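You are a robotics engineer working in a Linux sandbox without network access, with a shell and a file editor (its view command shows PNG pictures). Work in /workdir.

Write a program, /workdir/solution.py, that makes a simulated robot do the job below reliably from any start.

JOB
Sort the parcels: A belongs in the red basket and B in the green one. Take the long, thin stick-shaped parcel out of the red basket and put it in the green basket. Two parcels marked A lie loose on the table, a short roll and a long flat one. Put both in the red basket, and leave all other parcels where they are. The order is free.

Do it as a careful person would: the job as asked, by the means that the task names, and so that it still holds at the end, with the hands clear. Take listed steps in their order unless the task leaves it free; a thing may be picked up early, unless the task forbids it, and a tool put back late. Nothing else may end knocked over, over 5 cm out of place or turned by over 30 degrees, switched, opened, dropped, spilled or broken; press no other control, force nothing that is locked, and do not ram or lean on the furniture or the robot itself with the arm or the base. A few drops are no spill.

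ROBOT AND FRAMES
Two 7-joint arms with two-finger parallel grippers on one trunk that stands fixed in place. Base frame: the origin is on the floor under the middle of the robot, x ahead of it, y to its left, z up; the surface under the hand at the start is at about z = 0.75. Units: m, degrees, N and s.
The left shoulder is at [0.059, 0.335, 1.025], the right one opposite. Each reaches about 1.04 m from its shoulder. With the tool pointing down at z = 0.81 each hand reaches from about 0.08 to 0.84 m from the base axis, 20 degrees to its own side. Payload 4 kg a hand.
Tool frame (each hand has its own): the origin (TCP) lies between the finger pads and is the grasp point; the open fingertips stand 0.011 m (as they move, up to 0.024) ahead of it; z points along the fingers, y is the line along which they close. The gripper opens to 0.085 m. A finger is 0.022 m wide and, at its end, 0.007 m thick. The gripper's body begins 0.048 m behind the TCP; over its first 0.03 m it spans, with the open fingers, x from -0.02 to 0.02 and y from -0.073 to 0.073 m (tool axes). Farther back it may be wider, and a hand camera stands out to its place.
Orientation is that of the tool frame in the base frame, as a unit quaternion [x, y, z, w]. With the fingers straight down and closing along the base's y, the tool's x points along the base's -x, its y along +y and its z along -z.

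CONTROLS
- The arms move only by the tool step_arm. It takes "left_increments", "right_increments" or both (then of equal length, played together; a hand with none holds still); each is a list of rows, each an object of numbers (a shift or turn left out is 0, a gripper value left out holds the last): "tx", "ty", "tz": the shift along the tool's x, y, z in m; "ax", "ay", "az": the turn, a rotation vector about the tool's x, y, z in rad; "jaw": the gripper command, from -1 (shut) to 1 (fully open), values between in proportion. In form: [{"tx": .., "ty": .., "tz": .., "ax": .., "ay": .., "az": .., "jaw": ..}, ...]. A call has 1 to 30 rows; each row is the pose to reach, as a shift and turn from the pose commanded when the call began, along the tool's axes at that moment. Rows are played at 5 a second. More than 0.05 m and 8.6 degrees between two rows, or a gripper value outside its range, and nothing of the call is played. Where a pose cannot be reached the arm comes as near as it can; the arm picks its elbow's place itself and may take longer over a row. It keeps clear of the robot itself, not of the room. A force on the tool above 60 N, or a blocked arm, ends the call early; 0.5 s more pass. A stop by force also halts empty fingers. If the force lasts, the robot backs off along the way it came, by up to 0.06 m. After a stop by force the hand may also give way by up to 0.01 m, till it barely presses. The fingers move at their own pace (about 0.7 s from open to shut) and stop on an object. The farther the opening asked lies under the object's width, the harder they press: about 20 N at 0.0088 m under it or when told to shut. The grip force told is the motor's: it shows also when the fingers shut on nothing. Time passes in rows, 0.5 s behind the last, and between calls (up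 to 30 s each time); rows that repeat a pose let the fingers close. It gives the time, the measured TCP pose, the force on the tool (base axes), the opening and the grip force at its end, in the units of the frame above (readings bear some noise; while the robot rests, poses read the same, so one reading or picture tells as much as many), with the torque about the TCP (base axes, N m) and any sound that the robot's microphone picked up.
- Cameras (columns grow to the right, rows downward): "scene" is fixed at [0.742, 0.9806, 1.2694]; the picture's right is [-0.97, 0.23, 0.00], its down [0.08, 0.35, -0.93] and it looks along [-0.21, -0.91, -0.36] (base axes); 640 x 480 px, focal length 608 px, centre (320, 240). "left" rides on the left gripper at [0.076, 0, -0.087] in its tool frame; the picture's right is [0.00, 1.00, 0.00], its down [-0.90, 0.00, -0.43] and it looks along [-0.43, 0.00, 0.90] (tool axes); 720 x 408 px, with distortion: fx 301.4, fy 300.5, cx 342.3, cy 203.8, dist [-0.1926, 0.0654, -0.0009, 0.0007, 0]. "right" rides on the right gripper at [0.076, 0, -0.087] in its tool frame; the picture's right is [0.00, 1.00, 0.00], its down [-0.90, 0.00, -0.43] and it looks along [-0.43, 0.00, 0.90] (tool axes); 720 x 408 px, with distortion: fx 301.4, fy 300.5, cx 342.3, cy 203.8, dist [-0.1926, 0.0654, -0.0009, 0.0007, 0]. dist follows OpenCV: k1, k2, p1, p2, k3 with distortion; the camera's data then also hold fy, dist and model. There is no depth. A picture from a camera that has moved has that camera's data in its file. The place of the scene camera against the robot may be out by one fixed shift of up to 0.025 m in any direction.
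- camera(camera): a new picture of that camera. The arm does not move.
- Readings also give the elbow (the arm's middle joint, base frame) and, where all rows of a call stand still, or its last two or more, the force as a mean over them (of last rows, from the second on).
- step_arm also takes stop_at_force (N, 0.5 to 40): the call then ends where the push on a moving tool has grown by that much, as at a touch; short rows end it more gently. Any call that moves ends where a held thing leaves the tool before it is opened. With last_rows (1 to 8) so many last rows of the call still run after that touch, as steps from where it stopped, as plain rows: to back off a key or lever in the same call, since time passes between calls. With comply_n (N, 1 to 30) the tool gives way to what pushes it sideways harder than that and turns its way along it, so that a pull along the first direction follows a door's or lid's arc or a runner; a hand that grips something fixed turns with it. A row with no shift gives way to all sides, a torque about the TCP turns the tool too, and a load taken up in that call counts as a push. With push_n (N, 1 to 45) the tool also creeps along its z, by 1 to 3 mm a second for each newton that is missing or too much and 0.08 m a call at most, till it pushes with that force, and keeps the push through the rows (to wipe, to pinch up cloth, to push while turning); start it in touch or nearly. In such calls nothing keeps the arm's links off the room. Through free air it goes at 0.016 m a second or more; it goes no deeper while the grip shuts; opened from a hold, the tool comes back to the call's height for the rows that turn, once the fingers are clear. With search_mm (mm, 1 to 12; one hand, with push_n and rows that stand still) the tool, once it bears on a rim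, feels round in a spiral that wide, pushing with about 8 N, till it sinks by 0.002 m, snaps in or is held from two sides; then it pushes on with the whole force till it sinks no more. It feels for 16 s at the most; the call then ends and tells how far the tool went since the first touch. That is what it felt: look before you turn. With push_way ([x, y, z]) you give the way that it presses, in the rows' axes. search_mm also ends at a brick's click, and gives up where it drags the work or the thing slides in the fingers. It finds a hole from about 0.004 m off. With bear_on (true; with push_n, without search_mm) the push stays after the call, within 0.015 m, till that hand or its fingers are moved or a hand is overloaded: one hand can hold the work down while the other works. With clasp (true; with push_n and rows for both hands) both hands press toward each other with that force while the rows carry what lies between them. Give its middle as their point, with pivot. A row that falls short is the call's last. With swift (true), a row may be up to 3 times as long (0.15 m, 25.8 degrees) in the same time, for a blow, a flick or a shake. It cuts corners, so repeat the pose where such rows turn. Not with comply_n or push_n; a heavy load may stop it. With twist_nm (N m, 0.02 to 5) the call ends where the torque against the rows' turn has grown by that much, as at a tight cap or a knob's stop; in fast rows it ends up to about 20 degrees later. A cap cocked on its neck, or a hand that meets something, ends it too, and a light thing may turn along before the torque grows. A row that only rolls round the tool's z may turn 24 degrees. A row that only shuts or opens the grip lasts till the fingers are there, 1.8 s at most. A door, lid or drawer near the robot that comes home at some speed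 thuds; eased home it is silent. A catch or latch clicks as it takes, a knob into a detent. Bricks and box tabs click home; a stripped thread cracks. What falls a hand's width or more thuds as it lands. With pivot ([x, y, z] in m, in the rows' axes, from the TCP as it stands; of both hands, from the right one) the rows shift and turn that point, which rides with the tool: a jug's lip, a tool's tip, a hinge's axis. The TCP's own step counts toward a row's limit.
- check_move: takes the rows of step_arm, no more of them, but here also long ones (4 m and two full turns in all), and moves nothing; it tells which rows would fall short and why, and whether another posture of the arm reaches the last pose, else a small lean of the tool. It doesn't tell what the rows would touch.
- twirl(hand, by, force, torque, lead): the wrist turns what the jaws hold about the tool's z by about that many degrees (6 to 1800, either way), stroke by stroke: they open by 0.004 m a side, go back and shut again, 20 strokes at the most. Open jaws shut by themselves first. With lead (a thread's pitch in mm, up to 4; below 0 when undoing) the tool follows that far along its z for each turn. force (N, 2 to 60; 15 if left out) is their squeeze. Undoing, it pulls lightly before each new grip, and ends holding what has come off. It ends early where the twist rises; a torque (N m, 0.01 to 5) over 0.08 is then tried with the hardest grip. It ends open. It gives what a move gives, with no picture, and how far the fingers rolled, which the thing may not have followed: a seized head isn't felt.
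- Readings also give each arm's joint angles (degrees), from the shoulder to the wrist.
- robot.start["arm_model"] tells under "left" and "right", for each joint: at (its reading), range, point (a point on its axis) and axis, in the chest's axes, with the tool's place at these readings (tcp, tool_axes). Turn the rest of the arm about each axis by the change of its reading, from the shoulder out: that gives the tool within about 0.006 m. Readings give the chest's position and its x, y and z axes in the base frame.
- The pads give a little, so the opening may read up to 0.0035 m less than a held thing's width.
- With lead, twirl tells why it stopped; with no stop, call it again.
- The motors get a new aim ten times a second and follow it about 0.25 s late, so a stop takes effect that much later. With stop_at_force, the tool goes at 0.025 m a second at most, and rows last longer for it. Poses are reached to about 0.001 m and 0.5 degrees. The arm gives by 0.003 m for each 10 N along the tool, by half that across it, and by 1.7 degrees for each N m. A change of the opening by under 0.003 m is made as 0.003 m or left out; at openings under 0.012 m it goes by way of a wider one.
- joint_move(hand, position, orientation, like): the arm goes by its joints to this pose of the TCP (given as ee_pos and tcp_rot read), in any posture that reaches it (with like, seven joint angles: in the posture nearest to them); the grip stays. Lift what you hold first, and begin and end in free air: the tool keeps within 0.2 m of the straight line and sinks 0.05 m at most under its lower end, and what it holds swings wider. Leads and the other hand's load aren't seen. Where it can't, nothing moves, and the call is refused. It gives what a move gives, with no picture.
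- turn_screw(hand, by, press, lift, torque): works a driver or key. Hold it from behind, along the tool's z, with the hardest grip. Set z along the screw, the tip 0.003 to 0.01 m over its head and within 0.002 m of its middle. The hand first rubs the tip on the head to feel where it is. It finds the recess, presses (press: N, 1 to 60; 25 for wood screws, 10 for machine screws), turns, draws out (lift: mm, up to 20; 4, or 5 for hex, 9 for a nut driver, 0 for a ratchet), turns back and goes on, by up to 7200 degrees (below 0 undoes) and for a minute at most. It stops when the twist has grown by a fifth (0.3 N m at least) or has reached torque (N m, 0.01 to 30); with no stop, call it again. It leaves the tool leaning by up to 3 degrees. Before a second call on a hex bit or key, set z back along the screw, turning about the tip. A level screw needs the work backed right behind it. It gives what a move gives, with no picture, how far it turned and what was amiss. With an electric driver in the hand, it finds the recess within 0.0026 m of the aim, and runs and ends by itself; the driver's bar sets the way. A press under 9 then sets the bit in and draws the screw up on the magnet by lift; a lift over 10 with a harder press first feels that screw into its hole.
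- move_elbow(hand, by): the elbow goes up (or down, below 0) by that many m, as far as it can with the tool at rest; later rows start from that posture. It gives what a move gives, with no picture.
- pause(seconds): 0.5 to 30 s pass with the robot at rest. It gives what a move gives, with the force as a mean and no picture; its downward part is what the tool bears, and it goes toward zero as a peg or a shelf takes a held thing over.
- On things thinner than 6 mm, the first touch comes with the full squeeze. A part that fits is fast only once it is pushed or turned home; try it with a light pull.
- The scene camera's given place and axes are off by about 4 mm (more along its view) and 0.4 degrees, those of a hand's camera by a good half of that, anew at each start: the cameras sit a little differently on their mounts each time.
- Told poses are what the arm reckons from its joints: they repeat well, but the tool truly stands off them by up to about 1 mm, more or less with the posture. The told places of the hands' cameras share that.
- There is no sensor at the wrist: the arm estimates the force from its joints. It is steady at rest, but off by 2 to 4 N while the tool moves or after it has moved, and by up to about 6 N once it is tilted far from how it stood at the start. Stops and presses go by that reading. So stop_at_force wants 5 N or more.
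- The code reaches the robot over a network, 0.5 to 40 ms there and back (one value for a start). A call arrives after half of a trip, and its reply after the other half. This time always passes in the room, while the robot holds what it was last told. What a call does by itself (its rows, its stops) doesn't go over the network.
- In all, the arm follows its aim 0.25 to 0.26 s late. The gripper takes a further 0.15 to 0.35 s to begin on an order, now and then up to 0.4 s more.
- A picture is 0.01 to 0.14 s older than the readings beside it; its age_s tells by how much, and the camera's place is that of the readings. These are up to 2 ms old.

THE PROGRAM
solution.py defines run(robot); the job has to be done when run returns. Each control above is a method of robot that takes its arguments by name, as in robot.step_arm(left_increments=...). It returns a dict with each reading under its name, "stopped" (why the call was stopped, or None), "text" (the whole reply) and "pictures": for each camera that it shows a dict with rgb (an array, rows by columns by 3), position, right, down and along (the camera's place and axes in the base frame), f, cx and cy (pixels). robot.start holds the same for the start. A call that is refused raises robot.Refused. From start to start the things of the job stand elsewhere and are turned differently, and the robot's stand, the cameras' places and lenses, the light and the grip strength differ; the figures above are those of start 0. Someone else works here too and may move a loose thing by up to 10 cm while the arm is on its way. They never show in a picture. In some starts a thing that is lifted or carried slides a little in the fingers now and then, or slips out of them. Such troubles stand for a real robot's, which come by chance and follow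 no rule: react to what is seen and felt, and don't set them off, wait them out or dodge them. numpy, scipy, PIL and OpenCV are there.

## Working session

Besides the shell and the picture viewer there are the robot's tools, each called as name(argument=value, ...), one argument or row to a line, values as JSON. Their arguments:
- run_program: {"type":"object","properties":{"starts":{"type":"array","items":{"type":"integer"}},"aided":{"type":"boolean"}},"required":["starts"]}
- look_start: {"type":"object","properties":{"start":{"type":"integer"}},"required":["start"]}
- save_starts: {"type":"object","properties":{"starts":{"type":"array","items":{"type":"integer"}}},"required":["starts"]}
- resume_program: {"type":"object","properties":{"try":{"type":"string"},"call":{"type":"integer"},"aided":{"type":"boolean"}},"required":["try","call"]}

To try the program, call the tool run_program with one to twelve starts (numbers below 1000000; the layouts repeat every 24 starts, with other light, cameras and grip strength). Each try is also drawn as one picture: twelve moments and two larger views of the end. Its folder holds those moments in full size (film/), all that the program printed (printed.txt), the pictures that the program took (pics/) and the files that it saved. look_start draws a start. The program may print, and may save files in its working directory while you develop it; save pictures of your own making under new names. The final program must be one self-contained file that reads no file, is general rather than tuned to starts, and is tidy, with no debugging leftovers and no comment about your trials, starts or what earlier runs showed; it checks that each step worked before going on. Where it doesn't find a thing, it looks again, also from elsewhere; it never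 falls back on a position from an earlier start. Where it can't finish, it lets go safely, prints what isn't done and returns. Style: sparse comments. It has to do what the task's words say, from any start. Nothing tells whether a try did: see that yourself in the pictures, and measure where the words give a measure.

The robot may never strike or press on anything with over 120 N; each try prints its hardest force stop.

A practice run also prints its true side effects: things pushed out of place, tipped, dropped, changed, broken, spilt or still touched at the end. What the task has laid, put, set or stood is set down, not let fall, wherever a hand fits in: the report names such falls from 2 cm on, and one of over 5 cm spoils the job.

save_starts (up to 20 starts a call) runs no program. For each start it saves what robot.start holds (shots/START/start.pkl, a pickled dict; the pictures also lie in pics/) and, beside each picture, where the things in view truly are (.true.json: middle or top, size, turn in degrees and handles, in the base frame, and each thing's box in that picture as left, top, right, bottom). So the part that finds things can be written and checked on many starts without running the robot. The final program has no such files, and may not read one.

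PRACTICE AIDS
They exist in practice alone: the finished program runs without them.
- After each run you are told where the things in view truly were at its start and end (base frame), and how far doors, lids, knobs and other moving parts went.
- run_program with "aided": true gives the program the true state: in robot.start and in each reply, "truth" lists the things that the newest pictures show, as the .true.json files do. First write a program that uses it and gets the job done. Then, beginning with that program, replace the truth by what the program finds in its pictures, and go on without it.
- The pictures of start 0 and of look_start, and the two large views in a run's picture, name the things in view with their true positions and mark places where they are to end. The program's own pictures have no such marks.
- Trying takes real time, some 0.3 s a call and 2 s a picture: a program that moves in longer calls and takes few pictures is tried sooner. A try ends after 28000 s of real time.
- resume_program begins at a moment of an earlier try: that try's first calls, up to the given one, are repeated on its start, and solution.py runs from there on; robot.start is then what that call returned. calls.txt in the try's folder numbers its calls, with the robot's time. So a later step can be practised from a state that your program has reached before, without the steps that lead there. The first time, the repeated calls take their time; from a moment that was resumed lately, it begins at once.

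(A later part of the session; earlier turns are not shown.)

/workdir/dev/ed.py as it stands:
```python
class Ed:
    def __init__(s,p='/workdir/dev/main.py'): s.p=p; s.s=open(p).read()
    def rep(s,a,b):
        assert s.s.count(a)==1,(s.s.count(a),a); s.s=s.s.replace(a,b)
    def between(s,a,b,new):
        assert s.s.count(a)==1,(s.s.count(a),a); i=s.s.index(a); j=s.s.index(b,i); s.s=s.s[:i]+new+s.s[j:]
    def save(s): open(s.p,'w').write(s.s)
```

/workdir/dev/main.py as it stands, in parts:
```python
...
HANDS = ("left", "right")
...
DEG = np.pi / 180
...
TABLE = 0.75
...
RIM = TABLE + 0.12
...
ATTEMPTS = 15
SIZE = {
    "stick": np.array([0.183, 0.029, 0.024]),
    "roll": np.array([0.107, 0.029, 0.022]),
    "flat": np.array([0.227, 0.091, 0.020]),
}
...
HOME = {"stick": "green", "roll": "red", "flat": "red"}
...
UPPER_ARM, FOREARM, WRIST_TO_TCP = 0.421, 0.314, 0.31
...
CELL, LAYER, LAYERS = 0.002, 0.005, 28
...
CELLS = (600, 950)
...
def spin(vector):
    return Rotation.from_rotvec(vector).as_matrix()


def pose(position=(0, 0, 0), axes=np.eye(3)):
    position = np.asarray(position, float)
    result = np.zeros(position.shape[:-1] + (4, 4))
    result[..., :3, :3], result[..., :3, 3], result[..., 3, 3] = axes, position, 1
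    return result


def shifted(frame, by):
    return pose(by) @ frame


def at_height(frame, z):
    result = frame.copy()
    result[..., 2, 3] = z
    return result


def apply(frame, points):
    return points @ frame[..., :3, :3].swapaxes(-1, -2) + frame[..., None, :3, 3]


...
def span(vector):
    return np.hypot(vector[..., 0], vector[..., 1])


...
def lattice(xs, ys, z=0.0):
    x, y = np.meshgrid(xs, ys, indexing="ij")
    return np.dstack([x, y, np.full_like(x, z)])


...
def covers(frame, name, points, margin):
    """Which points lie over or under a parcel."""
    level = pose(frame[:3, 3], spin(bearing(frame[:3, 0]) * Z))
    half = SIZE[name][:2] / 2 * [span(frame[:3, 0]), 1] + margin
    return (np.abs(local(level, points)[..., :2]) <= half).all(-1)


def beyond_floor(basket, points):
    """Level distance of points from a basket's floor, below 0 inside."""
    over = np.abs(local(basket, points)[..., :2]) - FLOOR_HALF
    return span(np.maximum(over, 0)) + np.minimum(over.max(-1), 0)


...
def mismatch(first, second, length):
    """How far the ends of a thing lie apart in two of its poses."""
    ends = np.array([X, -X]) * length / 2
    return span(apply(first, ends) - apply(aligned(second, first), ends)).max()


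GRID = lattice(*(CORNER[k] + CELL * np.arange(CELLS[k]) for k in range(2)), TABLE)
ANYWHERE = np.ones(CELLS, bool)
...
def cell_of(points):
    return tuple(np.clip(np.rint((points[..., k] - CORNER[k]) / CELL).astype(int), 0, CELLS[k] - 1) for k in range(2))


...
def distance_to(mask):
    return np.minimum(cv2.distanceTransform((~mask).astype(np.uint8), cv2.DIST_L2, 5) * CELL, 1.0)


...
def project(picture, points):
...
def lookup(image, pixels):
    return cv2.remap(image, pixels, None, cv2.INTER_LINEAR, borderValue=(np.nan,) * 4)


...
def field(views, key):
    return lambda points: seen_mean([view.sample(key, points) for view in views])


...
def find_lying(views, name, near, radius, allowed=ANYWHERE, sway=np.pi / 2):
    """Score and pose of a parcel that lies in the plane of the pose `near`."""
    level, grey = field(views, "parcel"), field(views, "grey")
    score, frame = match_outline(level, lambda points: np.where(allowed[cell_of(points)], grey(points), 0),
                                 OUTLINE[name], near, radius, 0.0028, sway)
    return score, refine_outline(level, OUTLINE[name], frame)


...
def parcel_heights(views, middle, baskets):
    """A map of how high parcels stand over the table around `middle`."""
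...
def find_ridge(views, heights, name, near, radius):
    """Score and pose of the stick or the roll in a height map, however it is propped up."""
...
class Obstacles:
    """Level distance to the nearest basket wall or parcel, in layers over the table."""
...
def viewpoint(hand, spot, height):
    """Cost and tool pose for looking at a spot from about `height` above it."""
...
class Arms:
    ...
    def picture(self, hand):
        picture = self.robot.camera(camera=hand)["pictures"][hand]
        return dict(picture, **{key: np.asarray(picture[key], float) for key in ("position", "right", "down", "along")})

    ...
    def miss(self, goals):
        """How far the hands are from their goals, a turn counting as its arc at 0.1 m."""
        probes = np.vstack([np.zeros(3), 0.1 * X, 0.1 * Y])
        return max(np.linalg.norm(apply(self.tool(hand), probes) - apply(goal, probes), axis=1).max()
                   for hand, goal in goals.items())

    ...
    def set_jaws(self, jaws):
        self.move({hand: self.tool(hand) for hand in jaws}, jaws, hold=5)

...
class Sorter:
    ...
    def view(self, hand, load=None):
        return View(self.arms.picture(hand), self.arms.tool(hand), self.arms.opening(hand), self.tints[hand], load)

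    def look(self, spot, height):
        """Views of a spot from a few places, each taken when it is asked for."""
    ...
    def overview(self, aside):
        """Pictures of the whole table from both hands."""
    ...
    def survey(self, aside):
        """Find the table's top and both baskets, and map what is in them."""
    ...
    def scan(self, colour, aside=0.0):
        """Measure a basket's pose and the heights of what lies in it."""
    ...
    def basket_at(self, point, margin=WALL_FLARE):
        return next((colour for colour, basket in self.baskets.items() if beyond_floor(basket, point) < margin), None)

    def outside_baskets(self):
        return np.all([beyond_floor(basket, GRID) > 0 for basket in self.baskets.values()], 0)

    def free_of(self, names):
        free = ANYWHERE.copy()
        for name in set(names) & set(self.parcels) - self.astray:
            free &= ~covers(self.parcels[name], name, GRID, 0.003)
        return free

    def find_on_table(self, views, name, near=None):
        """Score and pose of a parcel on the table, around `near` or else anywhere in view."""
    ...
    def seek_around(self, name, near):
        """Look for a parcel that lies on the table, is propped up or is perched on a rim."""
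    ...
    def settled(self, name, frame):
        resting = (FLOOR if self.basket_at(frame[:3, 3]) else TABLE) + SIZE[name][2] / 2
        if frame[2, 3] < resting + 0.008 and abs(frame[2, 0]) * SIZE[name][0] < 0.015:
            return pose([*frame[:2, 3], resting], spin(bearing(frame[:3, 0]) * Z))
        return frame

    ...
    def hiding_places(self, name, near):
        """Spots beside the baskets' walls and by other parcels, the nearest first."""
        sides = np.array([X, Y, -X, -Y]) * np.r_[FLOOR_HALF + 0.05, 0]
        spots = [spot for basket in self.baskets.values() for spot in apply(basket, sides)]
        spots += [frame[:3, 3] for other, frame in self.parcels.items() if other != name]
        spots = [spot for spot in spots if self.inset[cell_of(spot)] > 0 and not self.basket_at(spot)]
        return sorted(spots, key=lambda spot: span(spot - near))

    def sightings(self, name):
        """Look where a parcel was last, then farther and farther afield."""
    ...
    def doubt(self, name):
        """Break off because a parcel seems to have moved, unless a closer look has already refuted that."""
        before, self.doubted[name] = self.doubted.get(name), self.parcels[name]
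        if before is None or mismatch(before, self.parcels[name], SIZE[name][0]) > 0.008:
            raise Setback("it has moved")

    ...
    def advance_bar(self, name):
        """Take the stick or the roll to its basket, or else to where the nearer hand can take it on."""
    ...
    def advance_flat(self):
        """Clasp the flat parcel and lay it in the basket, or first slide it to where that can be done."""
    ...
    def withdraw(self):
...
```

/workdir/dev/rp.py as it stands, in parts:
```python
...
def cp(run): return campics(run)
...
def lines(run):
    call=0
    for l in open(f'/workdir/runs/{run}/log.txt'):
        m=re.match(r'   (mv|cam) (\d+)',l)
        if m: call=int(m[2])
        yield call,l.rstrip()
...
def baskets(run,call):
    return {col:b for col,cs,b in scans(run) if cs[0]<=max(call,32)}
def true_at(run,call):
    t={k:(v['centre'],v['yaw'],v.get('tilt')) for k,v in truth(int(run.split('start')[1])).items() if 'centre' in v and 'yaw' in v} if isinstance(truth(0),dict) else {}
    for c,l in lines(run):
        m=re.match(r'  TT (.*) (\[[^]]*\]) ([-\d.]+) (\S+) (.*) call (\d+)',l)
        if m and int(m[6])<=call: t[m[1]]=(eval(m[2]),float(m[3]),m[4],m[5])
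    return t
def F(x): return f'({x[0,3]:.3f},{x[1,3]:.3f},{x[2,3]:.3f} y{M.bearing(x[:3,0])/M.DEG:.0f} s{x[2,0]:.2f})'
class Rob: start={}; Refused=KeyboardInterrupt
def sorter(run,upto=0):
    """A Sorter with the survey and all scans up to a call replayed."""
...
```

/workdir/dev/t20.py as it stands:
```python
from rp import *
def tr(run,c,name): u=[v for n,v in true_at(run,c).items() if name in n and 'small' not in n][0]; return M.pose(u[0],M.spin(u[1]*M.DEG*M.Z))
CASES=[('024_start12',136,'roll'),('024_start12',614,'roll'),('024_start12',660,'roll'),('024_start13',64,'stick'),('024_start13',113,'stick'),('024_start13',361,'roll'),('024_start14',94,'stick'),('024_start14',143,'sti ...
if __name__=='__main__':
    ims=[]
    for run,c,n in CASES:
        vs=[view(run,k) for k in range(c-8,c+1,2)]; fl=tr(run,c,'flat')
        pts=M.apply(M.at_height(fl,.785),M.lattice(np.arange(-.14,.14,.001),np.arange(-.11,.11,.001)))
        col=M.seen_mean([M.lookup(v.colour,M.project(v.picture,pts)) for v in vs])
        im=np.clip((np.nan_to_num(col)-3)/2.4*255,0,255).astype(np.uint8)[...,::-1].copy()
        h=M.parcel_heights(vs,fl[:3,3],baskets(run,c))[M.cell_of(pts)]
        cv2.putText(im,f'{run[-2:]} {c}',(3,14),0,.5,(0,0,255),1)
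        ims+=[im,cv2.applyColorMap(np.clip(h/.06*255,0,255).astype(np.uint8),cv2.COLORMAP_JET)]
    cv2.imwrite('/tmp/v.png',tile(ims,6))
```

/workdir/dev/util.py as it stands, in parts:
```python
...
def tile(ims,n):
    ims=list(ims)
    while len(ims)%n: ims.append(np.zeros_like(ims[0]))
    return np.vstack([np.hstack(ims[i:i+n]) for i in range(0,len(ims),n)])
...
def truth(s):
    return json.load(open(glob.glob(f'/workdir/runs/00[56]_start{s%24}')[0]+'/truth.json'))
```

View /tmp/v.png

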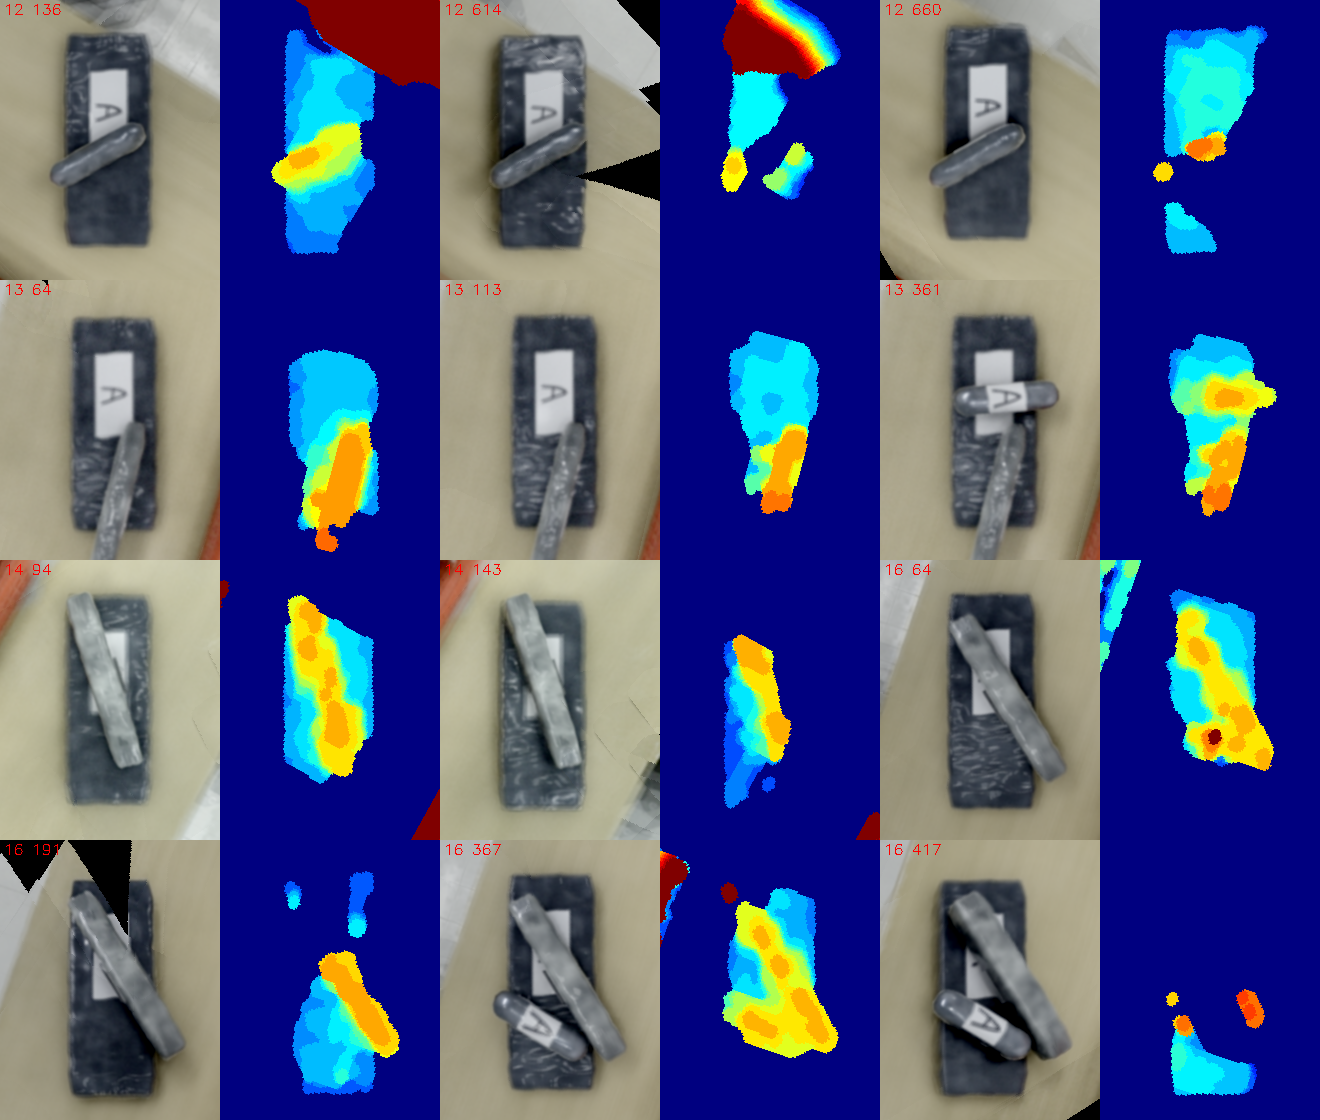

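```bash
cd /workdir/dev && cp main.py main_v4.py && python3 - <<'E'
from ed import Ed
e=Ed()
e.rep('''                "parcel": grey - colour.max(-1)}[key]''','''                "parcel": grey - colour.max(-1), "pale": grey + colour[..., 2]}[key]''')
e.rep('''def find_lying(views, name, near, radius, allowed=ANYWHERE, sway=np.pi / 2):''','''def find_lying(views, name, near, radius, allowed=ANYWHERE, sway=np.pi / 2, key="parcel"):''')
e.rep('''    level, grey = field(views, "parcel"), field(views, "grey")''','''    level, grey = field(views, key), field(views, "grey")''')
e.save()
E
cat > t21.py <<'E'
from t20 import *
for run,c,n in CASES+[('024_start11',2026,'roll'),('024_start11',2026,'stick'),('024_start11',1956,'roll'),('024_start11',2076,'roll'),('024_start11',114,'stick'),('024_start16',90,'stick'),('024_start13',386,'roll')]:
    vs=[view(run,k) for k in range(c-8,c+1,2)]; fl=tr(run,c,'flat'); T=tr(run,c,n)
    h=M.parcel_heights(vs,fl[:3,3],baskets(run,c))
    free=M.covers(fl,'flat',M.GRID,.09)
    if n=='roll': free&=~M.covers(tr(run,c,'stick'),'stick',M.GRID,.003)
    o=[]
    for al in (free&(h>.028), free&((h>.028)|(h==0)), free):
        s,f=M.find_lying(vs,n,M.at_height(fl,.782),.13,al,key='pale'); o.append(f'{s:.2f} e{M.mismatch(T,f,M.SIZE[n][0])*1e3:.0f}')
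    s1=[M.find_lying([v],n,T,.012,sway=4*M.DEG,key='pale')[0] for v in vs]
    print(run,c,n,'cam off',round(float(M.span(vs[0].picture['position']-T[:3,3])),2),*o,np.round(s1,2),sep=' | ')
E
python3 -W ignore t21.py
```

```text
024_start12 | 136 | roll | cam off | 0.04 | 0.52 e10 | 0.53 e10 | 0.55 e10 | [0.49 0.51 0.48 0.51 0.51]
024_start12 | 614 | roll | cam off | 0.15 | 0.19 e130 | 0.51 e10 | 0.51 e10 | [0.17 0.51 0.21 0.16 0.31]
024_start12 | 660 | roll | cam off | 0.16 | 0.27 e4 | 0.49 e3 | 0.52 e4 | [0.52 0.54 0.53 0.52 0.4 ]
024_start13 | 64 | stick | cam off | 0.05 | 0.37 e6 | 0.53 e6 | 0.53 e6 | [0.6  0.5  0.53 0.7  0.72]
024_start13 | 113 | stick | cam off | 0.09 | 0.26 e8 | 0.54 e8 | 0.54 e8 | [0.55 0.59 0.5  0.65 0.73]
024_start13 | 361 | roll | cam off | 0.03 | 0.51 e11 | 0.52 e11 | 0.58 e11 | [0.6  0.56 0.66 0.67 0.53]
024_start14 | 94 | stick | cam off | 0.01 | 0.77 e3 | 0.77 e3 | 0.77 e3 | [0.78 0.76 0.77 0.81 0.73]
024_start14 | 143 | stick | cam off | 0.1 | 0.51 e1 | 0.79 e1 | 0.79 e1 | [0.8  0.62 0.74 0.77 0.76]
024_start16 | 64 | stick | cam off | 0.01 | 0.66 e3 | 0.68 e3 | 0.68 e3 | [0.65 0.57 0.61 0.61 0.59]
024_start16 | 191 | stick | cam off | 0.15 | 0.39 e6 | 0.63 e6 | 0.64 e6 | [0.28 0.6  0.25 0.32 0.41]
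024_start16 | 367 | roll | cam off | 0.04 | 0.71 e4 | 0.76 e6 | 0.79 e6 | [0.74 0.72 0.83 0.89 0.75]
024_start16 | 417 | roll | cam off | 0.17 | 0.11 e5 | 0.86 e5 | 0.86 e5 | [0.85 0.89 0.87 0.82 0.6 ]
024_start11 | 2026 | roll | cam off | 0.3 | 0.02 e398 | 0.14 e387 | 0.40 e402 | [0.08 0.08 0.08 0.08 0.08]
024_start11 | 2026 | stick | cam off | 0.22 | 0.01 e226 | 0.17 e295 | 0.33 e295 | [0. 0. 0. 0. 0.]
024_start11 | 1956 | roll | cam off | 0.3 | 0.04 e395 | 0.15 e395 | 0.42 e402 | [0.08 0.08 0.08 0.08 0.08]
024_start11 | 2076 | roll | cam off | 0.3 | 0.05 e406 | 0.14 e388 | 0.43 e421 | [0.08 0.08 0.08 0.08 0.08]
024_start11 | 114 | stick | cam off | 0.18 | 0.20 e308 | 0.23 e308 | 0.34 e287 | [0.06 0.13 0.06 0.   0.09]
024_start16 | 90 | stick | cam off | 0.09 | 0.55 e4 | 0.55 e4 | 0.60 e4 | [0.32 0.31 0.56 0.32 0.17]
024_start13 | 386 | roll | cam off | 0.15 | 0.24 e13 | 0.59 e13 | 0.59 e13 | [0.48 0.65 0.34 0.62 0.57]
```

```bash
cd /workdir/dev && grep -l "locate roll -> P(0.66[0-9],-0.29" /workdir/runs/024*/log.txt; f=$(grep -l "locate roll -> P(0.66[0-9],-0.29" /workdir/runs/024*/log.txt | head -1); grep -n -m2 -B10 "locate roll -> P(0.66[0-9],-0.29" $f | cut -c1-150; grep -h "seek_in_basket roll green -> P" /workdir/runs/0*/log.txt | cut -c1-70 | sort | uniq -c | sort -rn | head -30; grep -h "^END" /workdir/runs/0[12]*/log.txt | awk '{print $3}' | sort -n | head -5
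```

```text
/workdir/runs/024_start12/log.txt
379-   mv 188 289.2 {right:T(0.677,-0.379,1.014 y-4 l18)} {right:0.085} {hold:2} -> T(0.677,-0.379,1.013 y-4 l18) F[-0.5, -0.2, -0.1] w0.0848 g0.0 j[-
380-   cam 189 right [0.7214, -0.3837, 1.1182]
381- = find_basket  -> P(0.767,-0.386,0.851 y1 s0.00) 0.3s
382- = find_ridge  -> [0.146,P(0.630,-0.344,0.764 y77 s0.62)] 0.2s
383- = find_lying  -> [0.350,P(0.664,-0.298,0.765 y5 s0.00)] 0.1s
384- = find_lying  -> [0.308,P(0.665,-0.303,0.765 y3 s0.00)] 0.1s
385- = find_lying  -> [0.324,P(0.656,-0.298,0.765 y7 s0.00)] 0.1s
386- = find_lying  -> [0.213,P(0.633,-0.311,0.765 y-94 s0.00)] 0.1s
387- = find_lying  -> [0.354,P(0.665,-0.298,0.765 y6 s0.00)] 0.1s
388- = seek_in_basket roll green 0.000 -> P(0.665,-0.298,0.765 y6 s0.00) 3.9s
389: = locate roll -> P(0.665,-0.298,0.765 y6 s0.00) 15.1s
--
426-   mv 214 328.8 {right:T(0.677,-0.379,1.014 y-4 l18)} {right:0.085} {hold:2} -> T(0.678,-0.379,1.014 y-5 l18) F[0.1, 0.9, 0.4] w0.0853 g0.0 j[-11,
427-   cam 215 right [0.7219, -0.3835, 1.1189]
428- = find_basket  -> P(0.768,-0.386,0.851 y1 s0.00) 0.3s
429- = find_ridge  -> [0.156,P(0.631,-0.344,0.763 y79 s0.61)] 0.2s
430- = find_lying  -> [0.351,P(0.664,-0.298,0.765 y5 s0.00)] 0.1s
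431- = find_lying  -> [0.328,P(0.666,-0.303,0.765 y2 s0.00)] 0.1s
432- = find_lying  -> [0.326,P(0.655,-0.298,0.765 y6 s0.00)] 0.1s
433- = find_lying  -> [0.209,P(0.636,-0.310,0.765 y-99 s0.00)] 0.1s
434- = find_lying  -> [0.349,P(0.663,-0.298,0.765 y7 s0.00)] 0.1s
435- = seek_in_basket roll green -> P(0.664,-0.298,0.765 y5 s0.00) 4.2s
436: = locate roll -> P(0.664,-0.298,0.765 y5 s0.00) 4.2s
      1  = seek_in_basket roll green -> P(0.670,-0.297,0.765 y4 s0.00) 3.7s
      1  = seek_in_basket roll green -> P(0.670,-0.296,0.765 y5 s0.00) 4.1s
      1  = seek_in_basket roll green -> P(0.668,-0.299,0.765 y6 s0.00) 3.2s
      1  = seek_in_basket roll green -> P(0.667,-0.300,0.765 y7 s0.00) 3.1s
      1  = seek_in_basket roll green -> P(0.665,-0.297,0.765 y8 s0.00) 4.0s
      1  = seek_in_basket roll green -> P(0.664,-0.298,0.765 y8 s0.00) 3.6s
      1  = seek_in_basket roll green -> P(0.664,-0.298,0.765 y7 s0.00) 4.2s
      1  = seek_in_basket roll green -> P(0.664,-0.298,0.765 y7 s0.00) 3.7s
      1  = seek_in_basket roll green -> P(0.664,-0.298,0.765 y7 s0.00) 3.4s
      1  = seek_in_basket roll green -> P(0.664,-0.298,0.765 y5 s0.00) 4.2s
-0.569
-0.5639
-0.558
-0.5408
-0.5371
```

```bash
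cd /workdir/dev && grep "^END" /workdir/runs/0[12]*/log.txt | sed 's#/workdir/runs/##; s#/log.txt:END##' | sort -k3 -n | head -12; python3 -W ignore -c "
from rp import *
run='024_start12'; S=sorter(run,189)
vs,h=S.contents['green']; b=S.baskets['green']
pts=M.apply(M.at_height(b,.765),M.lattice(np.arange(.2,-.2,-.001),np.arange(.16,-.16,-.001)))
ims=[]
for v in vs[:1]+vs[4:]:
    ims.append(np.clip(np.exp(np.nan_to_num(M.lookup(v.colour,M.project(v.picture,pts))))*1.4,0,255).astype(np.uint8)[...,::-1])
for x in (h,S.residents['green']): ims.append(cv2.applyColorMap(np.clip(x[M.cell_of(pts)]/.06*255,0,255).astype(np.uint8),cv2.COLORMAP_JET))
cv2.imwrite('/tmp/v.png',tile(ims,4))
print({k:v for k,v in true_at(run,189).items() if 'parcel ' in k or 'stick' in k})
"; grep -hB5 "= seek_in_basket.*-> P" /workdir/runs/01[3-6]*/log.txt /workdir/runs/023*/log.txt | grep -B5 -A1 "find_lying" | awk '/find_lying/{split($4,a,","); s=substr(a[1],2); if(s>m)m=s; n++} /seek_in_basket/{if(n>=5 && $3!="flat")print $3,$4,m; m=0;n=0}' | sort | uniq -c | head -40
```

```text
024_start13 elbow -0.569 cpu 669 MB 279
023_start57 elbow -0.5639 cpu 32 MB 257
013_start42 elbow -0.558 cpu 42 MB 269
023_start66 elbow -0.5408 cpu 39 MB 258
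023_start65 elbow -0.5371 cpu 45 MB 268
024_start12 elbow -0.5269 cpu 596 MB 281
010_start33 elbow -0.5199 cpu 61.309752647
016_start9 elbow -0.514 cpu 54 MB 261
024_start9 elbow -0.514 cpu 46 MB 261
023_start62 elbow -0.501 cpu 36 MB 258
012_start8 elbow -0.491 cpu 44 MB 259
010_start26 elbow -0.4841 cpu 88.348078435
{'thin stick parcel': ([0.818, -0.345, 0.766], -148.0, '0', '[0.754, 0.778]'), 'parcel 2041 4531': ([0.67, -0.326, 0.775], 6.0, '0', '[0.754, 0.796]'), 'parcel 4253 8915': ([0.674, -0.443, 0.771], -3.0, 0)}
      1 stick green 0.481
      2 stick red 0.358
      1 stick red 0.365
      1 stick red 0.366
      1 stick red 0.370
      1 stick red 0.371
      1 stick red 0.374
      1 stick red 0.376
      1 stick red 0.379
      1 stick red 0.394
      1 stick red 0.437
      1 stick red 0.439
      1 stick red 0.441
      1 stick red 0.445
      1 stick red 0.475
      1 stick red 0.484
```

View /tmp/v.png

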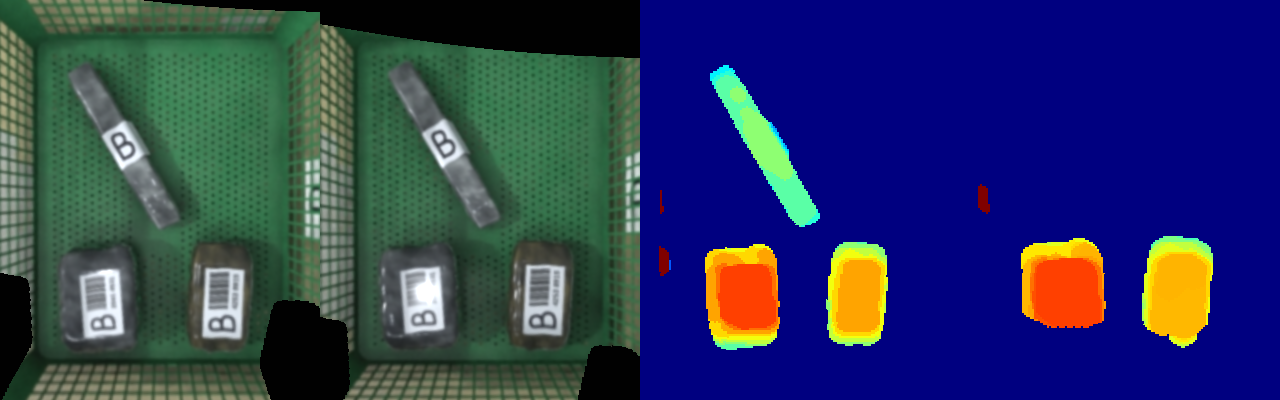

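```bash
cd /workdir/dev && cat > t22.py <<'E'
from rp import *
import sys,os
W={1:.68,11:.63,13:.63,16:.68,22:.68,3:.63,4:.73,5:.68,7:.68,8:.73,14:.68,15:.63,17:.63,18:.73,19:.73,20:.68,21:.68,9:.73,10:.63,12:.73}
for a in sys.argv[1:]:
  for d in sorted(glob.glob('/workdir/runs/'+a)):
    run=os.path.basename(d); best=(0,)
    for c,l in lines(run):
        if l.startswith('## '): st=l[3:22]
        m=re.match(r'   mv .*right:.*-> .*(T\([^)]*\)) F.* j(\[[^]]*\])',l)
        if m:
            j=np.radians(eval(m[2])); y=-.333+.421*np.sin(j[1])*np.sin(j[0])
            if y<best[0]: best=(round(y,3),c,st,m[1],m[2])
    w=W.get(int(run.split('start')[1])%24,.63)
    if w+best[0]<.18: print(run,f'{w+best[0]:.3f}',*best)
E
python3 t22.py '013*' '023*' '024*' '016*' '011*'
```

```text
023_start65 0.096 -0.534 101 carry stick Grip(0. T(0.520,-0.248,0.859 y96 l28) [-38, 51, -54, 96, 14, 51, 84]
024_start11 0.172 -0.458 4056 scan green 0.000 ca T(0.652,-0.450,1.014 y-6 l18) [-32, 34, -35, 75, 22, 60, -10]
024_start13 0.062 -0.568 752 set_down right T(0. T(0.737,-0.501,0.803 y50 l20) [-37, 68, -42, 51, 23, 62, 61]
016_start2 0.166 -0.464 205 set_down right T(0. T(0.645,-0.375,0.783 y90 l11) [-22, 56, -24, 72, 11, 55, 92]
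011_start13 0.111 -0.519 209 set_down right T(0. T(0.756,-0.455,0.787 y18 l24) [-29, 66, -26, 52, 1, 56, 37]
```

```bash
cd /workdir/dev && cat > t22b.py <<'E'
from rp import *
for run,a,b in (('023_start65',92,108),('024_start13',738,756),('011_start13',200,212),('023_start57',40,75)):
    print(run)
    for c,l in lines(run):
        m=re.match(r'   mv .*right:.*-> .*(T\([^)]*\)) F.* j(\[[^]]*\])',l)
        if m and a<=c<=b:
            j=np.radians(eval(m[2])); print('  ',c,round(-.333+.421*np.sin(j[1])*np.sin(j[0]),3),m[1],m[2])
E
python3 t22b.py
```

```text
023_start65
   92 -0.327 T(0.815,-0.222,1.008 y8 l26) [1, 50, -20, 45, 18, 62, -8]
   94 -0.373 T(0.778,-0.277,1.009 y8 l26) [-8, 43, -24, 59, 18, 55, -5]
   96 -0.35 T(0.726,-0.235,1.008 y8 l26) [-4, 36, -22, 72, 19, 49, -12]
   98 -0.348 T(0.466,-0.224,0.964 y15 l18) [-11, 11, -29, 116, 10, 37, -9]
   100 -0.524 T(0.521,-0.246,0.934 y96 l28) [-40, 45, -58, 91, 10, 60, 83]
   101 -0.534 T(0.520,-0.248,0.859 y96 l28) [-38, 51, -54, 96, 14, 51, 84]
   103 -0.526 T(0.515,-0.221,0.811 y96 l28) [-34, 55, -50, 100, 16, 42, 82]
   104 -0.515 T(0.515,-0.205,0.780 y96 l28) [-31, 57, -48, 101, 18, 37, 80]
   105 -0.522 T(0.515,-0.205,0.780 y96 l28) [-32, 58, -48, 101, 18, 37, 81]
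   106 -0.531 T(0.517,-0.233,0.831 y96 l28) [-36, 53, -52, 98, 15, 45, 83]
   107 -0.521 T(0.517,-0.233,0.936 y96 l28) [-40, 44, -58, 92, 9, 59, 82]
   108 -0.406 T(0.440,-0.470,1.100 y-0 l0) [-42, 15, -29, 81, 7, 86, 13]
024_start13
   741 -0.26 T(0.450,0.079,0.935 y61 l20) [18, 34, -39, 93, 25, 42, -3]
   742 -0.234 T(0.452,0.080,0.864 y61 l20) [22, 39, -34, 98, 31, 31, -9]
   744 -0.203 T(0.454,0.094,0.812 y61 l20) [26, 45, -28, 98, 34, 24, -12]
   745 -0.181 T(0.459,0.105,0.779 y61 l20) [29, 48, -24, 97, 36, 21, -14]
   746 -0.181 T(0.459,0.104,0.779 y61 l20) [29, 48, -25, 98, 36, 20, -14]
   747 -0.242 T(0.442,0.074,0.874 y61 l20) [21, 37, -34, 100, 30, 30, -8]
   748 -0.262 T(0.442,0.075,0.934 y61 l20) [18, 33, -39, 96, 25, 40, -4]
   749 -0.544 T(0.737,-0.501,0.936 y50 l20) [-35, 61, -45, 40, 22, 78, 60]
   751 -0.557 T(0.737,-0.501,0.861 y50 l20) [-36, 65, -44, 48, 22, 68, 60]
   752 -0.568 T(0.737,-0.501,0.803 y50 l20) [-37, 68, -42, 51, 23, 62, 61]
   753 -0.568 T(0.737,-0.501,0.803 y50 l20) [-37, 68, -42, 51, 23, 62, 61]
   754 -0.539 T(0.737,-0.500,0.935 y50 l20) [-34, 61, -43, 40, 19, 77, 60]
   755 -0.418 T(0.440,-0.472,1.101 y0 l0) [-47, 16, -36, 81, 9, 86, 12]
   756 -0.434 T(0.722,-0.421,1.014 y-7 l18) [-21, 42, -29, 59, 22, 66, -12]
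011_start13
   200 -0.461 T(0.645,-0.289,0.925 y35 l24) [-26, 44, -35, 77, 1, 56, 36]
   201 -0.47 T(0.644,-0.290,0.890 y35 l24) [-27, 46, -34, 80, 2, 51, 37]
   202 -0.466 T(0.645,-0.290,0.890 y35 l24) [-26, 46, -34, 80, 2, 52, 37]
   203 -0.459 T(0.644,-0.290,0.935 y35 l24) [-26, 43, -34, 76, 1, 58, 36]
   204 -0.501 T(0.755,-0.454,0.935 y18 l24) [-28, 58, -27, 43, 1, 73, 33]
   207 -0.519 T(0.755,-0.454,0.787 y18 l24) [-29, 66, -26, 52, 1, 56, 37]
   208 -0.519 T(0.756,-0.454,0.787 y18 l24) [-29, 66, -26, 52, 1, 56, 37]
   209 -0.519 T(0.756,-0.455,0.787 y18 l24) [-29, 66, -26, 52, 1, 56, 37]
   210 -0.501 T(0.755,-0.454,0.931 y18 l24) [-28, 58, -26, 43, 0, 73, 33]
   211 -0.393 T(0.722,-0.422,1.014 y-8 l18) [-13, 39, -10, 60, 8, 64, -4]
023_start57
   42 -0.515 T(0.684,-0.567,0.788 y-21 l17) [-31, 57, -9, 66, -9, 48, 12]
   43 -0.515 T(0.684,-0.567,0.788 y-21 l17) [-31, 57, -9, 66, -9, 48, 12]
   44 -0.52 T(0.684,-0.567,0.788 y-21 l17) [-32, 57, -9, 66, -9, 48, 12]
   45 -0.494 T(0.683,-0.567,0.932 y-21 l17) [-31, 48, -8, 57, -9, 66, 8]
   46 -0.401 T(0.627,-0.519,1.014 y-19 l18) [-20, 28, -2, 78, 1, 56, -1]
   48 -0.382 T(0.642,-0.473,1.013 y-18 l18) [-14, 29, -2, 77, 3, 56, -6]
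   50 -0.416 T(0.670,-0.534,1.015 y-18 l18) [-20, 35, -2, 67, 1, 61, 0]
   52 -0.422 T(0.610,-0.567,1.013 y-18 l18) [-26, 29, -3, 77, 0, 56, 6]
   54 -0.39 T(0.584,-0.506,1.014 y-18 l18) [-21, 22, -3, 87, 1, 52, 0]
   56 -0.372 T(0.440,-0.469,1.100 y-0 l0) [-24, 13, -5, 82, 1, 85, 19]
   68 -0.333 T(0.384,-0.454,0.964 y-20 l18) [-25, 0, -4, 127, 0, 35, 2]
   70 -0.352 T(0.436,-0.480,0.934 y-86 l17) [-14, 11, 5, 120, 7, 33, -73]
   71 -0.368 T(0.435,-0.480,0.868 y-86 l17) [-15, 19, 4, 126, 11, 19, -77]
   73 -0.384 T(0.450,-0.490,0.814 y-85 l17) [-15, 28, 5, 126, 11, 9, -76]
   74 -0.39 T(0.458,-0.495,0.782 y-85 l17) [-14, 34, 7, 126, 11, 4, -77]
   75 -0.39 T(0.458,-0.495,0.782 y-85 l17) [-14, 34, 7, 126, 11, 4, -77]
```

```bash
cd /workdir/dev && python3 - <<'E'
from ed import Ed
e=Ed()
e.rep('''from collections import Counter, namedtuple
''','''from collections import Counter, namedtuple
from contextlib import suppress
from functools import partial
''')
e.rep("CELL, LAYER, LAYERS = 0.002, 0.005, 28","CELL, LAYER, LAYERS = 0.002, 0.005, 28")
# room walls
e.rep('''    points += [(0.075, y, -0.13) for y in (0.015, 0.045)]
''','''    points += [(0.075, y, -0.13) for y in (0.015, 0.045)] + [(x, 0.05, -WRIST_TO_TCP) for x in (-0.05, 0.05)]
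''')
e.rep('''    """Level distance to the nearest basket wall or parcel, in layers over the table."""

    def __init__(self, baskets, heights):
        self.layers = np.ones((LAYERS + 1, *CELLS), np.float16)
''','''    """Level distance to the nearest basket, parcel or wall of the room, in layers over the table."""

    def __init__(self, baskets, heights, room):
        self.layers = np.repeat(room[None].astype(np.float16), LAYERS + 1, 0)
''')
e.rep('''            self.layers[k] = distance_to((TABLE + heights > z + 0.002) | (within & (beyond > inner) & (z < RIM + 0.004)))
''','''            solid = (TABLE + heights > z + 0.002) | (within & (beyond > inner) & (z < RIM + 0.004))
            self.layers[k] = np.minimum(distance_to(solid), room)
''')
e.rep('''        self.robot, self.state = robot, robot.start
''','''        self.robot, self.state = robot, robot.start
        self.room = np.ones(CELLS)
''')
e.rep('''    def park(self, hand):
''','''    def tuck_elbow(self, hand):
        if self.room[cell_of(np.array(self.state[f"{hand}_elbow"]))] < 0.13:
            with suppress(self.robot.Refused):
                self.state = self.robot.move_elbow(hand=hand, by=0.04)

    def park(self, hand):
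''')
e.rep('''            self.set_jaws(jaws)
        if self.miss(goals) > 0.005:
''','''            self.set_jaws(jaws)
        for hand in goals:
            self.tuck_elbow(hand)
        if self.miss(goals) > 0.005:
''')
e.rep('''step=0.025, turn=6, hold=2)
''','''step=0.025, turn=6, hold=2)
            arms.tuck_elbow(hand)
''')
e.rep('''        options = {hand: viewpoint(hand, spot, height) for hand in HANDS}
''','''        roomy = GRID[self.arms.room > 0.17]
        spot = roomy[span(roomy - spot).argmin()]
        options = {hand: viewpoint(hand, spot, height) for hand in HANDS}
''')
e.rep('''        self.inset, self.near_table = distance_to(~top), distance_to(top) < 0.07
''','''        self.inset, self.near_table = distance_to(~top), distance_to(top) < 0.07
        # Walls may stand along every edge of the table but the near one.
        self.arms.room = distance_to((GRID > GRID[top].max(0)).any(-1) | (GRID[..., 1] < GRID[top][:, 1].min()))
''')
e.rep("return Obstacles(self.baskets.values(), heights)","return Obstacles(self.baskets.values(), heights, self.arms.room)")
# table search
e.rep('''        if name == "roll":
            as_stick''','''        if self.inset[cell_of(frame[:3, 3])] < 0.004:
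            free &= self.inset > 0
            score, frame, view = search(free)
        if name == "roll" and "stick" in self.astray:
            as_stick''')
e.between('''    def seek_around(self, name, near):''','''    def settled(''','''    def seek_around(self, name, near):
        # Looking from the side away from a basket shows what its rim overhangs.
        aims = near + np.array([np.zeros(3)] + [0.05 * spin(k * np.pi / 4 * Z) @ X for k in range(8)])
        clear = np.min([np.minimum(beyond_floor(basket, aims), 0.12) for basket in self.baskets.values()], 0)
        views = []
        for view in self.look(aims[clear.argmax()], 0.32):
            views.append(view)
            score, frame = self.find_on_table(views, name, near)
            if score > 0.7:
                break
        if score > 0.5:
            return frame
        return None if name == "flat" else self.find_raised(views, name, near)

    def find_raised(self, views, name, near):
        """The pose of a stick or roll that lies on the flat parcel, is propped up or is perched on a rim."""
        free, flat = self.near_table & self.free_of({"stick", "roll"} - {name}), self.parcels.get("flat")
        heights = parcel_heights(views, near, self.baskets) * (self.inset > 0) * free
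        if flat is not None and span(flat[:3, 3] - near) < 0.18:
            score, frame = find_lying(views, name, shifted(flat, (SIZE["flat"][2] + SIZE[name][2]) / 2 * Z), 0.13,
                                      free & ((heights > 0.028) | (heights == 0)), key="pale")
            if score > 0.45 and self.on_flat(frame):
                return frame
        reaches_rim = name == "stick"
        score, frame = find_ridge(views, heights * (self.outside_baskets() | reaches_rim & (heights > 0.08)), name, near, 0.18)
        # The edges of the baskets and of the flat parcel throw up false ridges, but these have no outline.
        suspect = self.basket_at(frame[:3, 3], 0.09) or self.on_flat(frame)
        if score > 0.35 and (not suspect or find_lying(views, name, frame, 0.006, sway=3 * DEG)[0] > 0.2):
            return self.settled(name, frame)
        score, frame = find_lying(views, name, pose([*near[:2], RIM + 0.003 + SIZE[name][2] / 2]), 0.18)
        on_rim = self.basket_at(frame[:3, 3], 0.045) and not self.basket_at(frame[:3, 3], 0)
        return frame if reaches_rim and score > 0.35 and on_rim else None

    def on_flat(self, frame):
        return "flat" in self.parcels and covers(self.parcels["flat"], "flat", frame[:3, 3], 0.003)

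''')
e.rep('''        return frame if score > 0.35 and self.basket_at(frame[:3, 3], 0) else None
''','''        return frame if score > (0.35 if name == "stick" else 0.5) and self.basket_at(frame[:3, 3], 0) else None
''')
e.between('''    def sightings(self, name):''','''    def doubt(''','''    def seek_anywhere(self, name, aside):
        return self.seek_around(name, self.parcels[name][:3, 3]) if self.spot(self.overview(aside), name) else None

    def searches(self, name):
        """Ways to look for a parcel: where it was last, then farther and farther afield."""
        near = self.parcels.get(name, self.baskets["red"])[:3, 3]
        colour = self.basket_at(near)
        if colour:
            yield partial(self.seek_in_basket, name, colour)
        if not colour or name in self.astray:
            yield partial(self.seek_around, name, near)
        for aside in (0.0, 0.1, -0.1):
            yield partial(self.seek_anywhere, name, aside)
            self.mapped.clear()
            for colour in ("red", "green"):
                yield partial(self.seek_in_basket, name, colour, aside / 2)
            for spot in self.hiding_places(name, near) if not aside else ():
                yield partial(self.seek_around, name, spot)

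    def locate(self, name, futile):
        """Find a parcel, passing over places where it has been tried for in vain too often."""
        for search in self.searches(name):
            try:
                frame = search()
            except self.setbacks:
                self.withdraw()
                continue
            if frame is not None and sum(mismatch(frame, place, SIZE[name][0]) < 0.012 for place in futile) < REPEATS:
                self.parcels[name] = frame
                self.astray.discard(name)
                return frame
        self.parcels.pop(name, None)
        return None

''')
e.rep("ATTEMPTS = 15\n","ATTEMPTS, REPEATS = 15, 5\n")
e.rep('''        score, frame = find_lying(views, name, expected, 0.012, sway=4 * DEG)
''','''        key = "pale" if name != "flat" and self.on_flat(expected) else "parcel"
        score, frame = find_lying(views, name, expected, 0.012, sway=4 * DEG, key=key)
''')
e.between('''        trouble = "it did not stay in the basket"''','''    def withdraw(''','''        trouble, futile = "it did not stay in the basket", []
        for attempts_left in range(ATTEMPTS, -1, -1):
            parcel = None
            try:
                if HOME[name] not in self.mapped:
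                    self.scan(HOME[name])
                parcel = self.locate(name, futile)
                if parcel is None:
                    return trouble if len(futile) >= REPEATS else "it was not found"
                if self.basket_at(parcel[:3, 3], 0) == HOME[name] and parcel[2, 3] < RIM - 0.02:
                    return None
                if attempts_left and name == "flat":
                    self.advance_flat()
                elif attempts_left:
                    self.advance_bar(name)
            except self.setbacks as setback:
                trouble = str(setback)
                if parcel is not None:
                    futile.append(parcel)
                self.mapped.clear()
                self.withdraw()
        return trouble

''')
e.save()
E
python3 -c "import main"; (J=2 OMP_NUM_THREADS=1 python3 -W ignore t19.py '024_*' '014_*' '015_*' '016_*' > /tmp/t19.txt 2>&1 &) ; sleep 560; cat /tmp/t19.txt
```

```text
024_start11 
   64s T0.16 R0.08 MISS (0.463,0.023,0.012 y-165 s0.00),,,,,,,,,,,,
   1882r T0.20 R0.36 -
   1931r T0.08 R0.44 -
   1956r T0.09 R0.33 -
   2026r T0.08 R0.36 -,,..,,,
024_start12 
   64s T0.53 err 16 dz -13.
   136r* T0.26 err 10 dz -2
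   161r* T0.08 err 5 dz -2
   525r* T0.10 R0.34 -
   563r* T0.42 R0.00 -,
   583r* T0.39 R0.00 -,,
   614r* T0.30 R0.12 MISS (0.517,0.282,0.783 y-30 s0.00),
   634r* T0.10 err 10 dz -2
   660r* T0.08 err 4 dz -2..,,
   945r* T0.12 err 13 dz 0
024_start13 
   64s* T0.31 err 6 dz -3
   103s* T0.30 err 3 dz -3
   113s* T0.33 err 8 dz -3,,,,,,,.....
   361r* T0.63 err 230 dz -20 PHANTOM (0.534,0.164,0.761 y-89 s0.00)
   386r* T0.47 err 6 dz 0
   411r* T0.61 err 229 dz -20 PHANTOM (0.536,0.166,0.761 y-90 s0.00)
   461r* T0.63 err 229 dz -20 PHANTOM (0.535,0.166,0.761 y91 s0.00)
   561r* T0.62 err 228 dz -20 PHANTOM (0.534,0.166,0.761 y-90 s0.00)...,..,,,
   862r* T0.38 R0.00 -,,,
   973r* T0.11 err 53 dz 2 PHANTOM (0.726,0.303,0.808 y-133 s0.00)
   1652r* T0.11 err 46 dz 2 PHANTOM (0.695,0.279,0.808 y-130 s0.00)
024_start14 
   94s* T0.20 err 3 dz 0
   133s* T0.18 err 2 dz 0
   143s* T0.16 err 1 dz 0,,
   175s* T0.18 R0.34 -,,,,
   226s* T0.20 R0.37 -.....,
   804s* T0.20 R0.43 -.
024_start16 
   64s* T0.19 err 3 dz 0
   90s* T0.19 err 4 dz 0
   181s* T0.20 err 2 dz 0
   191s* T0.22 err 6 dz 0,,,,,,
   264s* T0.20 R0.43 -
   274s* T0.22 R0.35 -.
   367r* T0.38 err 3 dz 0
   392r* T0.28 err 6 dz 0
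   417r* T0.08 R0.27 MISS (0.414,0.277,0.781 y168 s0.00)
   456r* T0.39 err 4 dz 0
   481r* T0.08 err 5 dz 0
   692r* T0.08 R0.19 MISS (0.414,0.277,0.781 y168 s0.00),..,
024_start9 
   55s* T0.71 err 132 dz -55 PHANTOM (0.356,-0.274,0.762 y-67 s0.00).
   121r* T1.00 err 91 dz -55 PHANTOM (0.358,-0.113,0.761 y-93 s0.00)...
014_start47 
014_start48 
014_start49 
014_start50 
014_start51 
014_start52 
014_start53 
014_start54 
014_start55 
014_start56 
015_start8 ,......
016_start0 ,....
016_start10 ..............
   972r T1.14 err 10 dz -2..
016_start12 
   112s T0.54 err 21 dz 0.....
016_start14 
   119s T0.63 err 3 dz 0.
   180r T1.15 err 19 dz -4.
   221r T0.75 err 10 dz -4
   244r T0.67 err 10 dz -4
   266r T0.67 err 3 dz -4......
016_start15 .
   87s T0.67 err 24 dz -3
   104s T0.72 err 29 dz -3......
016_start17 .
   85s T0.51 err 86 dz -123 PHANTOM (0.598,-0.156,0.762 y-3 s0.00)
   110s T0.39 R0.16 err 3 dz 0
   148s T0.47 R0.08 err 3 dz 0
   158s T0.37 R0.02 -,
   180s T0.22 R0.10 err 1 dz 0,,,,,,..
   351r T1.14 err 116 dz -158 PHANTOM (0.524,0.023,0.761 y-70 s0.00).......,
016_start2 ..........
016_start5 ,.
   226r T0.65 err 4 dz 0
   249r T0.72 err 14 dz 0...
016_start6 .....
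016_start9 
   62s T0.63 err 13 dz 0
   87s T0.66 err 4 dz 0...
```

```bash
cd /workdir/dev && cat > t23.py <<'E'
from rp import *
import os,sys,multiprocessing as mp
cv2.setNumThreads(1)
def job(run):
    S=M.Sorter(Rob()); S.arms.miss=lambda g:0
    vs=[view(run,c) for c in sorted(cp(run))[:4]]; S.overview=lambda a:vs; B=baskets(run,0)
    S.scan=lambda c,a=0:S.baskets.update({c:B[c]}); S.spot=lambda *a:None; S.survey(0)
    t=truth(int(run.split('start')[1])); o=[]
    for n in ('flat','roll'):
        u=[v for k,v in t.items() if n in k and 'small' not in k][0]; s,f=S.find_on_table(vs,n); S.parcels[n]=f
        e=M.mismatch(M.pose(u['centre'],M.spin(u['yaw']*M.DEG*M.Z)),f,M.SIZE[n][0]); o.append(f'{s:.2f}'+(f' e{e*1e3:.0f}' if e>.012 else ''))
    return run.replace('_start','/')+' '+' '.join(o)
runs=[os.path.basename(d) for a in sys.argv[1:] for d in sorted(glob.glob('/workdir/runs/'+a))]
with mp.Pool(2) as p: print(' | '.join(p.map(job,runs)))
E
time OMP_NUM_THREADS=1 python3 -W ignore t23.py '011*' '013*' '014*' '016*' '023*' '024*'
```

```text
multiprocessing.pool.RemoteTraceback: 
"""
Traceback (most recent call last):
  File "/workdir/dev/t23.py", line 7, in job
    S.scan=lambda c,a=0:S.baskets.update({c:B[c]}); S.spot=lambda *a:None; S.survey(0)
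                                                                           ~~~~~~~~^^^
  File "/workdir/dev/main.py", line 925, in survey
    self.scan(colour)
    ~~~~~~~~~^^^^^^^^
  File "/workdir/dev/t23.py", line 7, in <lambda>
    S.scan=lambda c,a=0:S.baskets.update({c:B[c]}); S.spot=lambda *a:None; S.survey(0)
                                            ~^^^
KeyError: 'red'
"""

The above exception was the direct cause of the following exception:

Traceback (most recent call last):
  File "/workdir/dev/t23.py", line 14, in <module>
    with mp.Pool(2) as p: print(' | '.join(p.map(job,runs)))
                                           ~~~~~^^^^^^^^^^
KeyError: 'red'

real	1m46.738s
user	3m9.406s
sys	0m2.641s
```

```bash
cd /workdir/dev && sed -i 's/B=baskets(run,0)/B={c:b for c,_,b in scans(run)[::-1]}/' t23.py && time OMP_NUM_THREADS=1 python3 -W ignore t23.py '011*' '013*' '014*' '016*' '023*' '024*'
```

```text
011/1 1.12 0.99 | 011/11 1.08 0.69 | 011/13 1.16 1.01 | 011/16 1.13 0.89 | 011/22 1.17 1.05 | 011/3 1.16 1.00 | 011/4 1.16 1.03 | 011/5 1.17 0.58 e20 | 011/7 1.17 1.00 | 011/8 1.17 1.04 | 013/37 1.17 0.97 | 013/38 1.17 0.95 | 013/39 0.78 1.01 | 013/40 1.12 0.82 | 013/41 1.15 1.04 | 013/42 1.13 1.05 | 013/43 1.16 1.04 | 013/44 1.15 0.99 | 013/45 1.01 1.04 | 013/46 1.17 1.04 | 014/47 1.16 0.84 | 014/48 1.17 1.07 | 014/49 1.12 1.05 | 014/50 1.07 1.00 | 014/51 1.17 1.05 | 014/52 1.17 1.03 | 014/53 1.17 0.63 e19 | 014/54 1.17 1.01 | 014/55 1.17 1.00 | 014/56 1.16 1.03 | 016/0 1.17 1.09 | 016/10 1.16 1.02 | 016/12 1.16 0.98 | 016/14 1.16 0.99 | 016/15 0.77 1.01 | 016/17 1.16 1.06 | 016/2 1.14 1.06 | 016/5 1.17 0.58 | 016/6 1.17 1.03 | 016/9 1.17 1.07 | 023/57 1.16 1.04 | 023/58 1.17 1.02 | 023/59 1.07 0.75 | 023/60 1.16 1.01 | 023/61 1.17 0.92 | 023/62 1.17 0.95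 | 023/63 0.78 0.96 | 023/64 1.16 0.87 | 023/65 1.15 1.02 | 023/66 1.15 1.09 | 024/11 1.07 0.67 | 024/12 1.16 0.99 | 024/13 1.17 1.02 | 024/14 1.16 1.00 | 024/16 1.13 0.89 | 024/9 1.17 1.08
real	1m42.167s
user	3m19.213s
sys	0m2.921s
```

```bash
cd /workdir/dev && sed 's/_elbow"\]))\] < 0.13/_elbow"]))] < 0.22/' main.py | cat - instr.py > ../solution.py && grep -n '_elbow"' ../solution.py
```

```text
840:        if self.room[cell_of(np.array(self.state[f"{hand}_elbow"]))] < 0.22:
```

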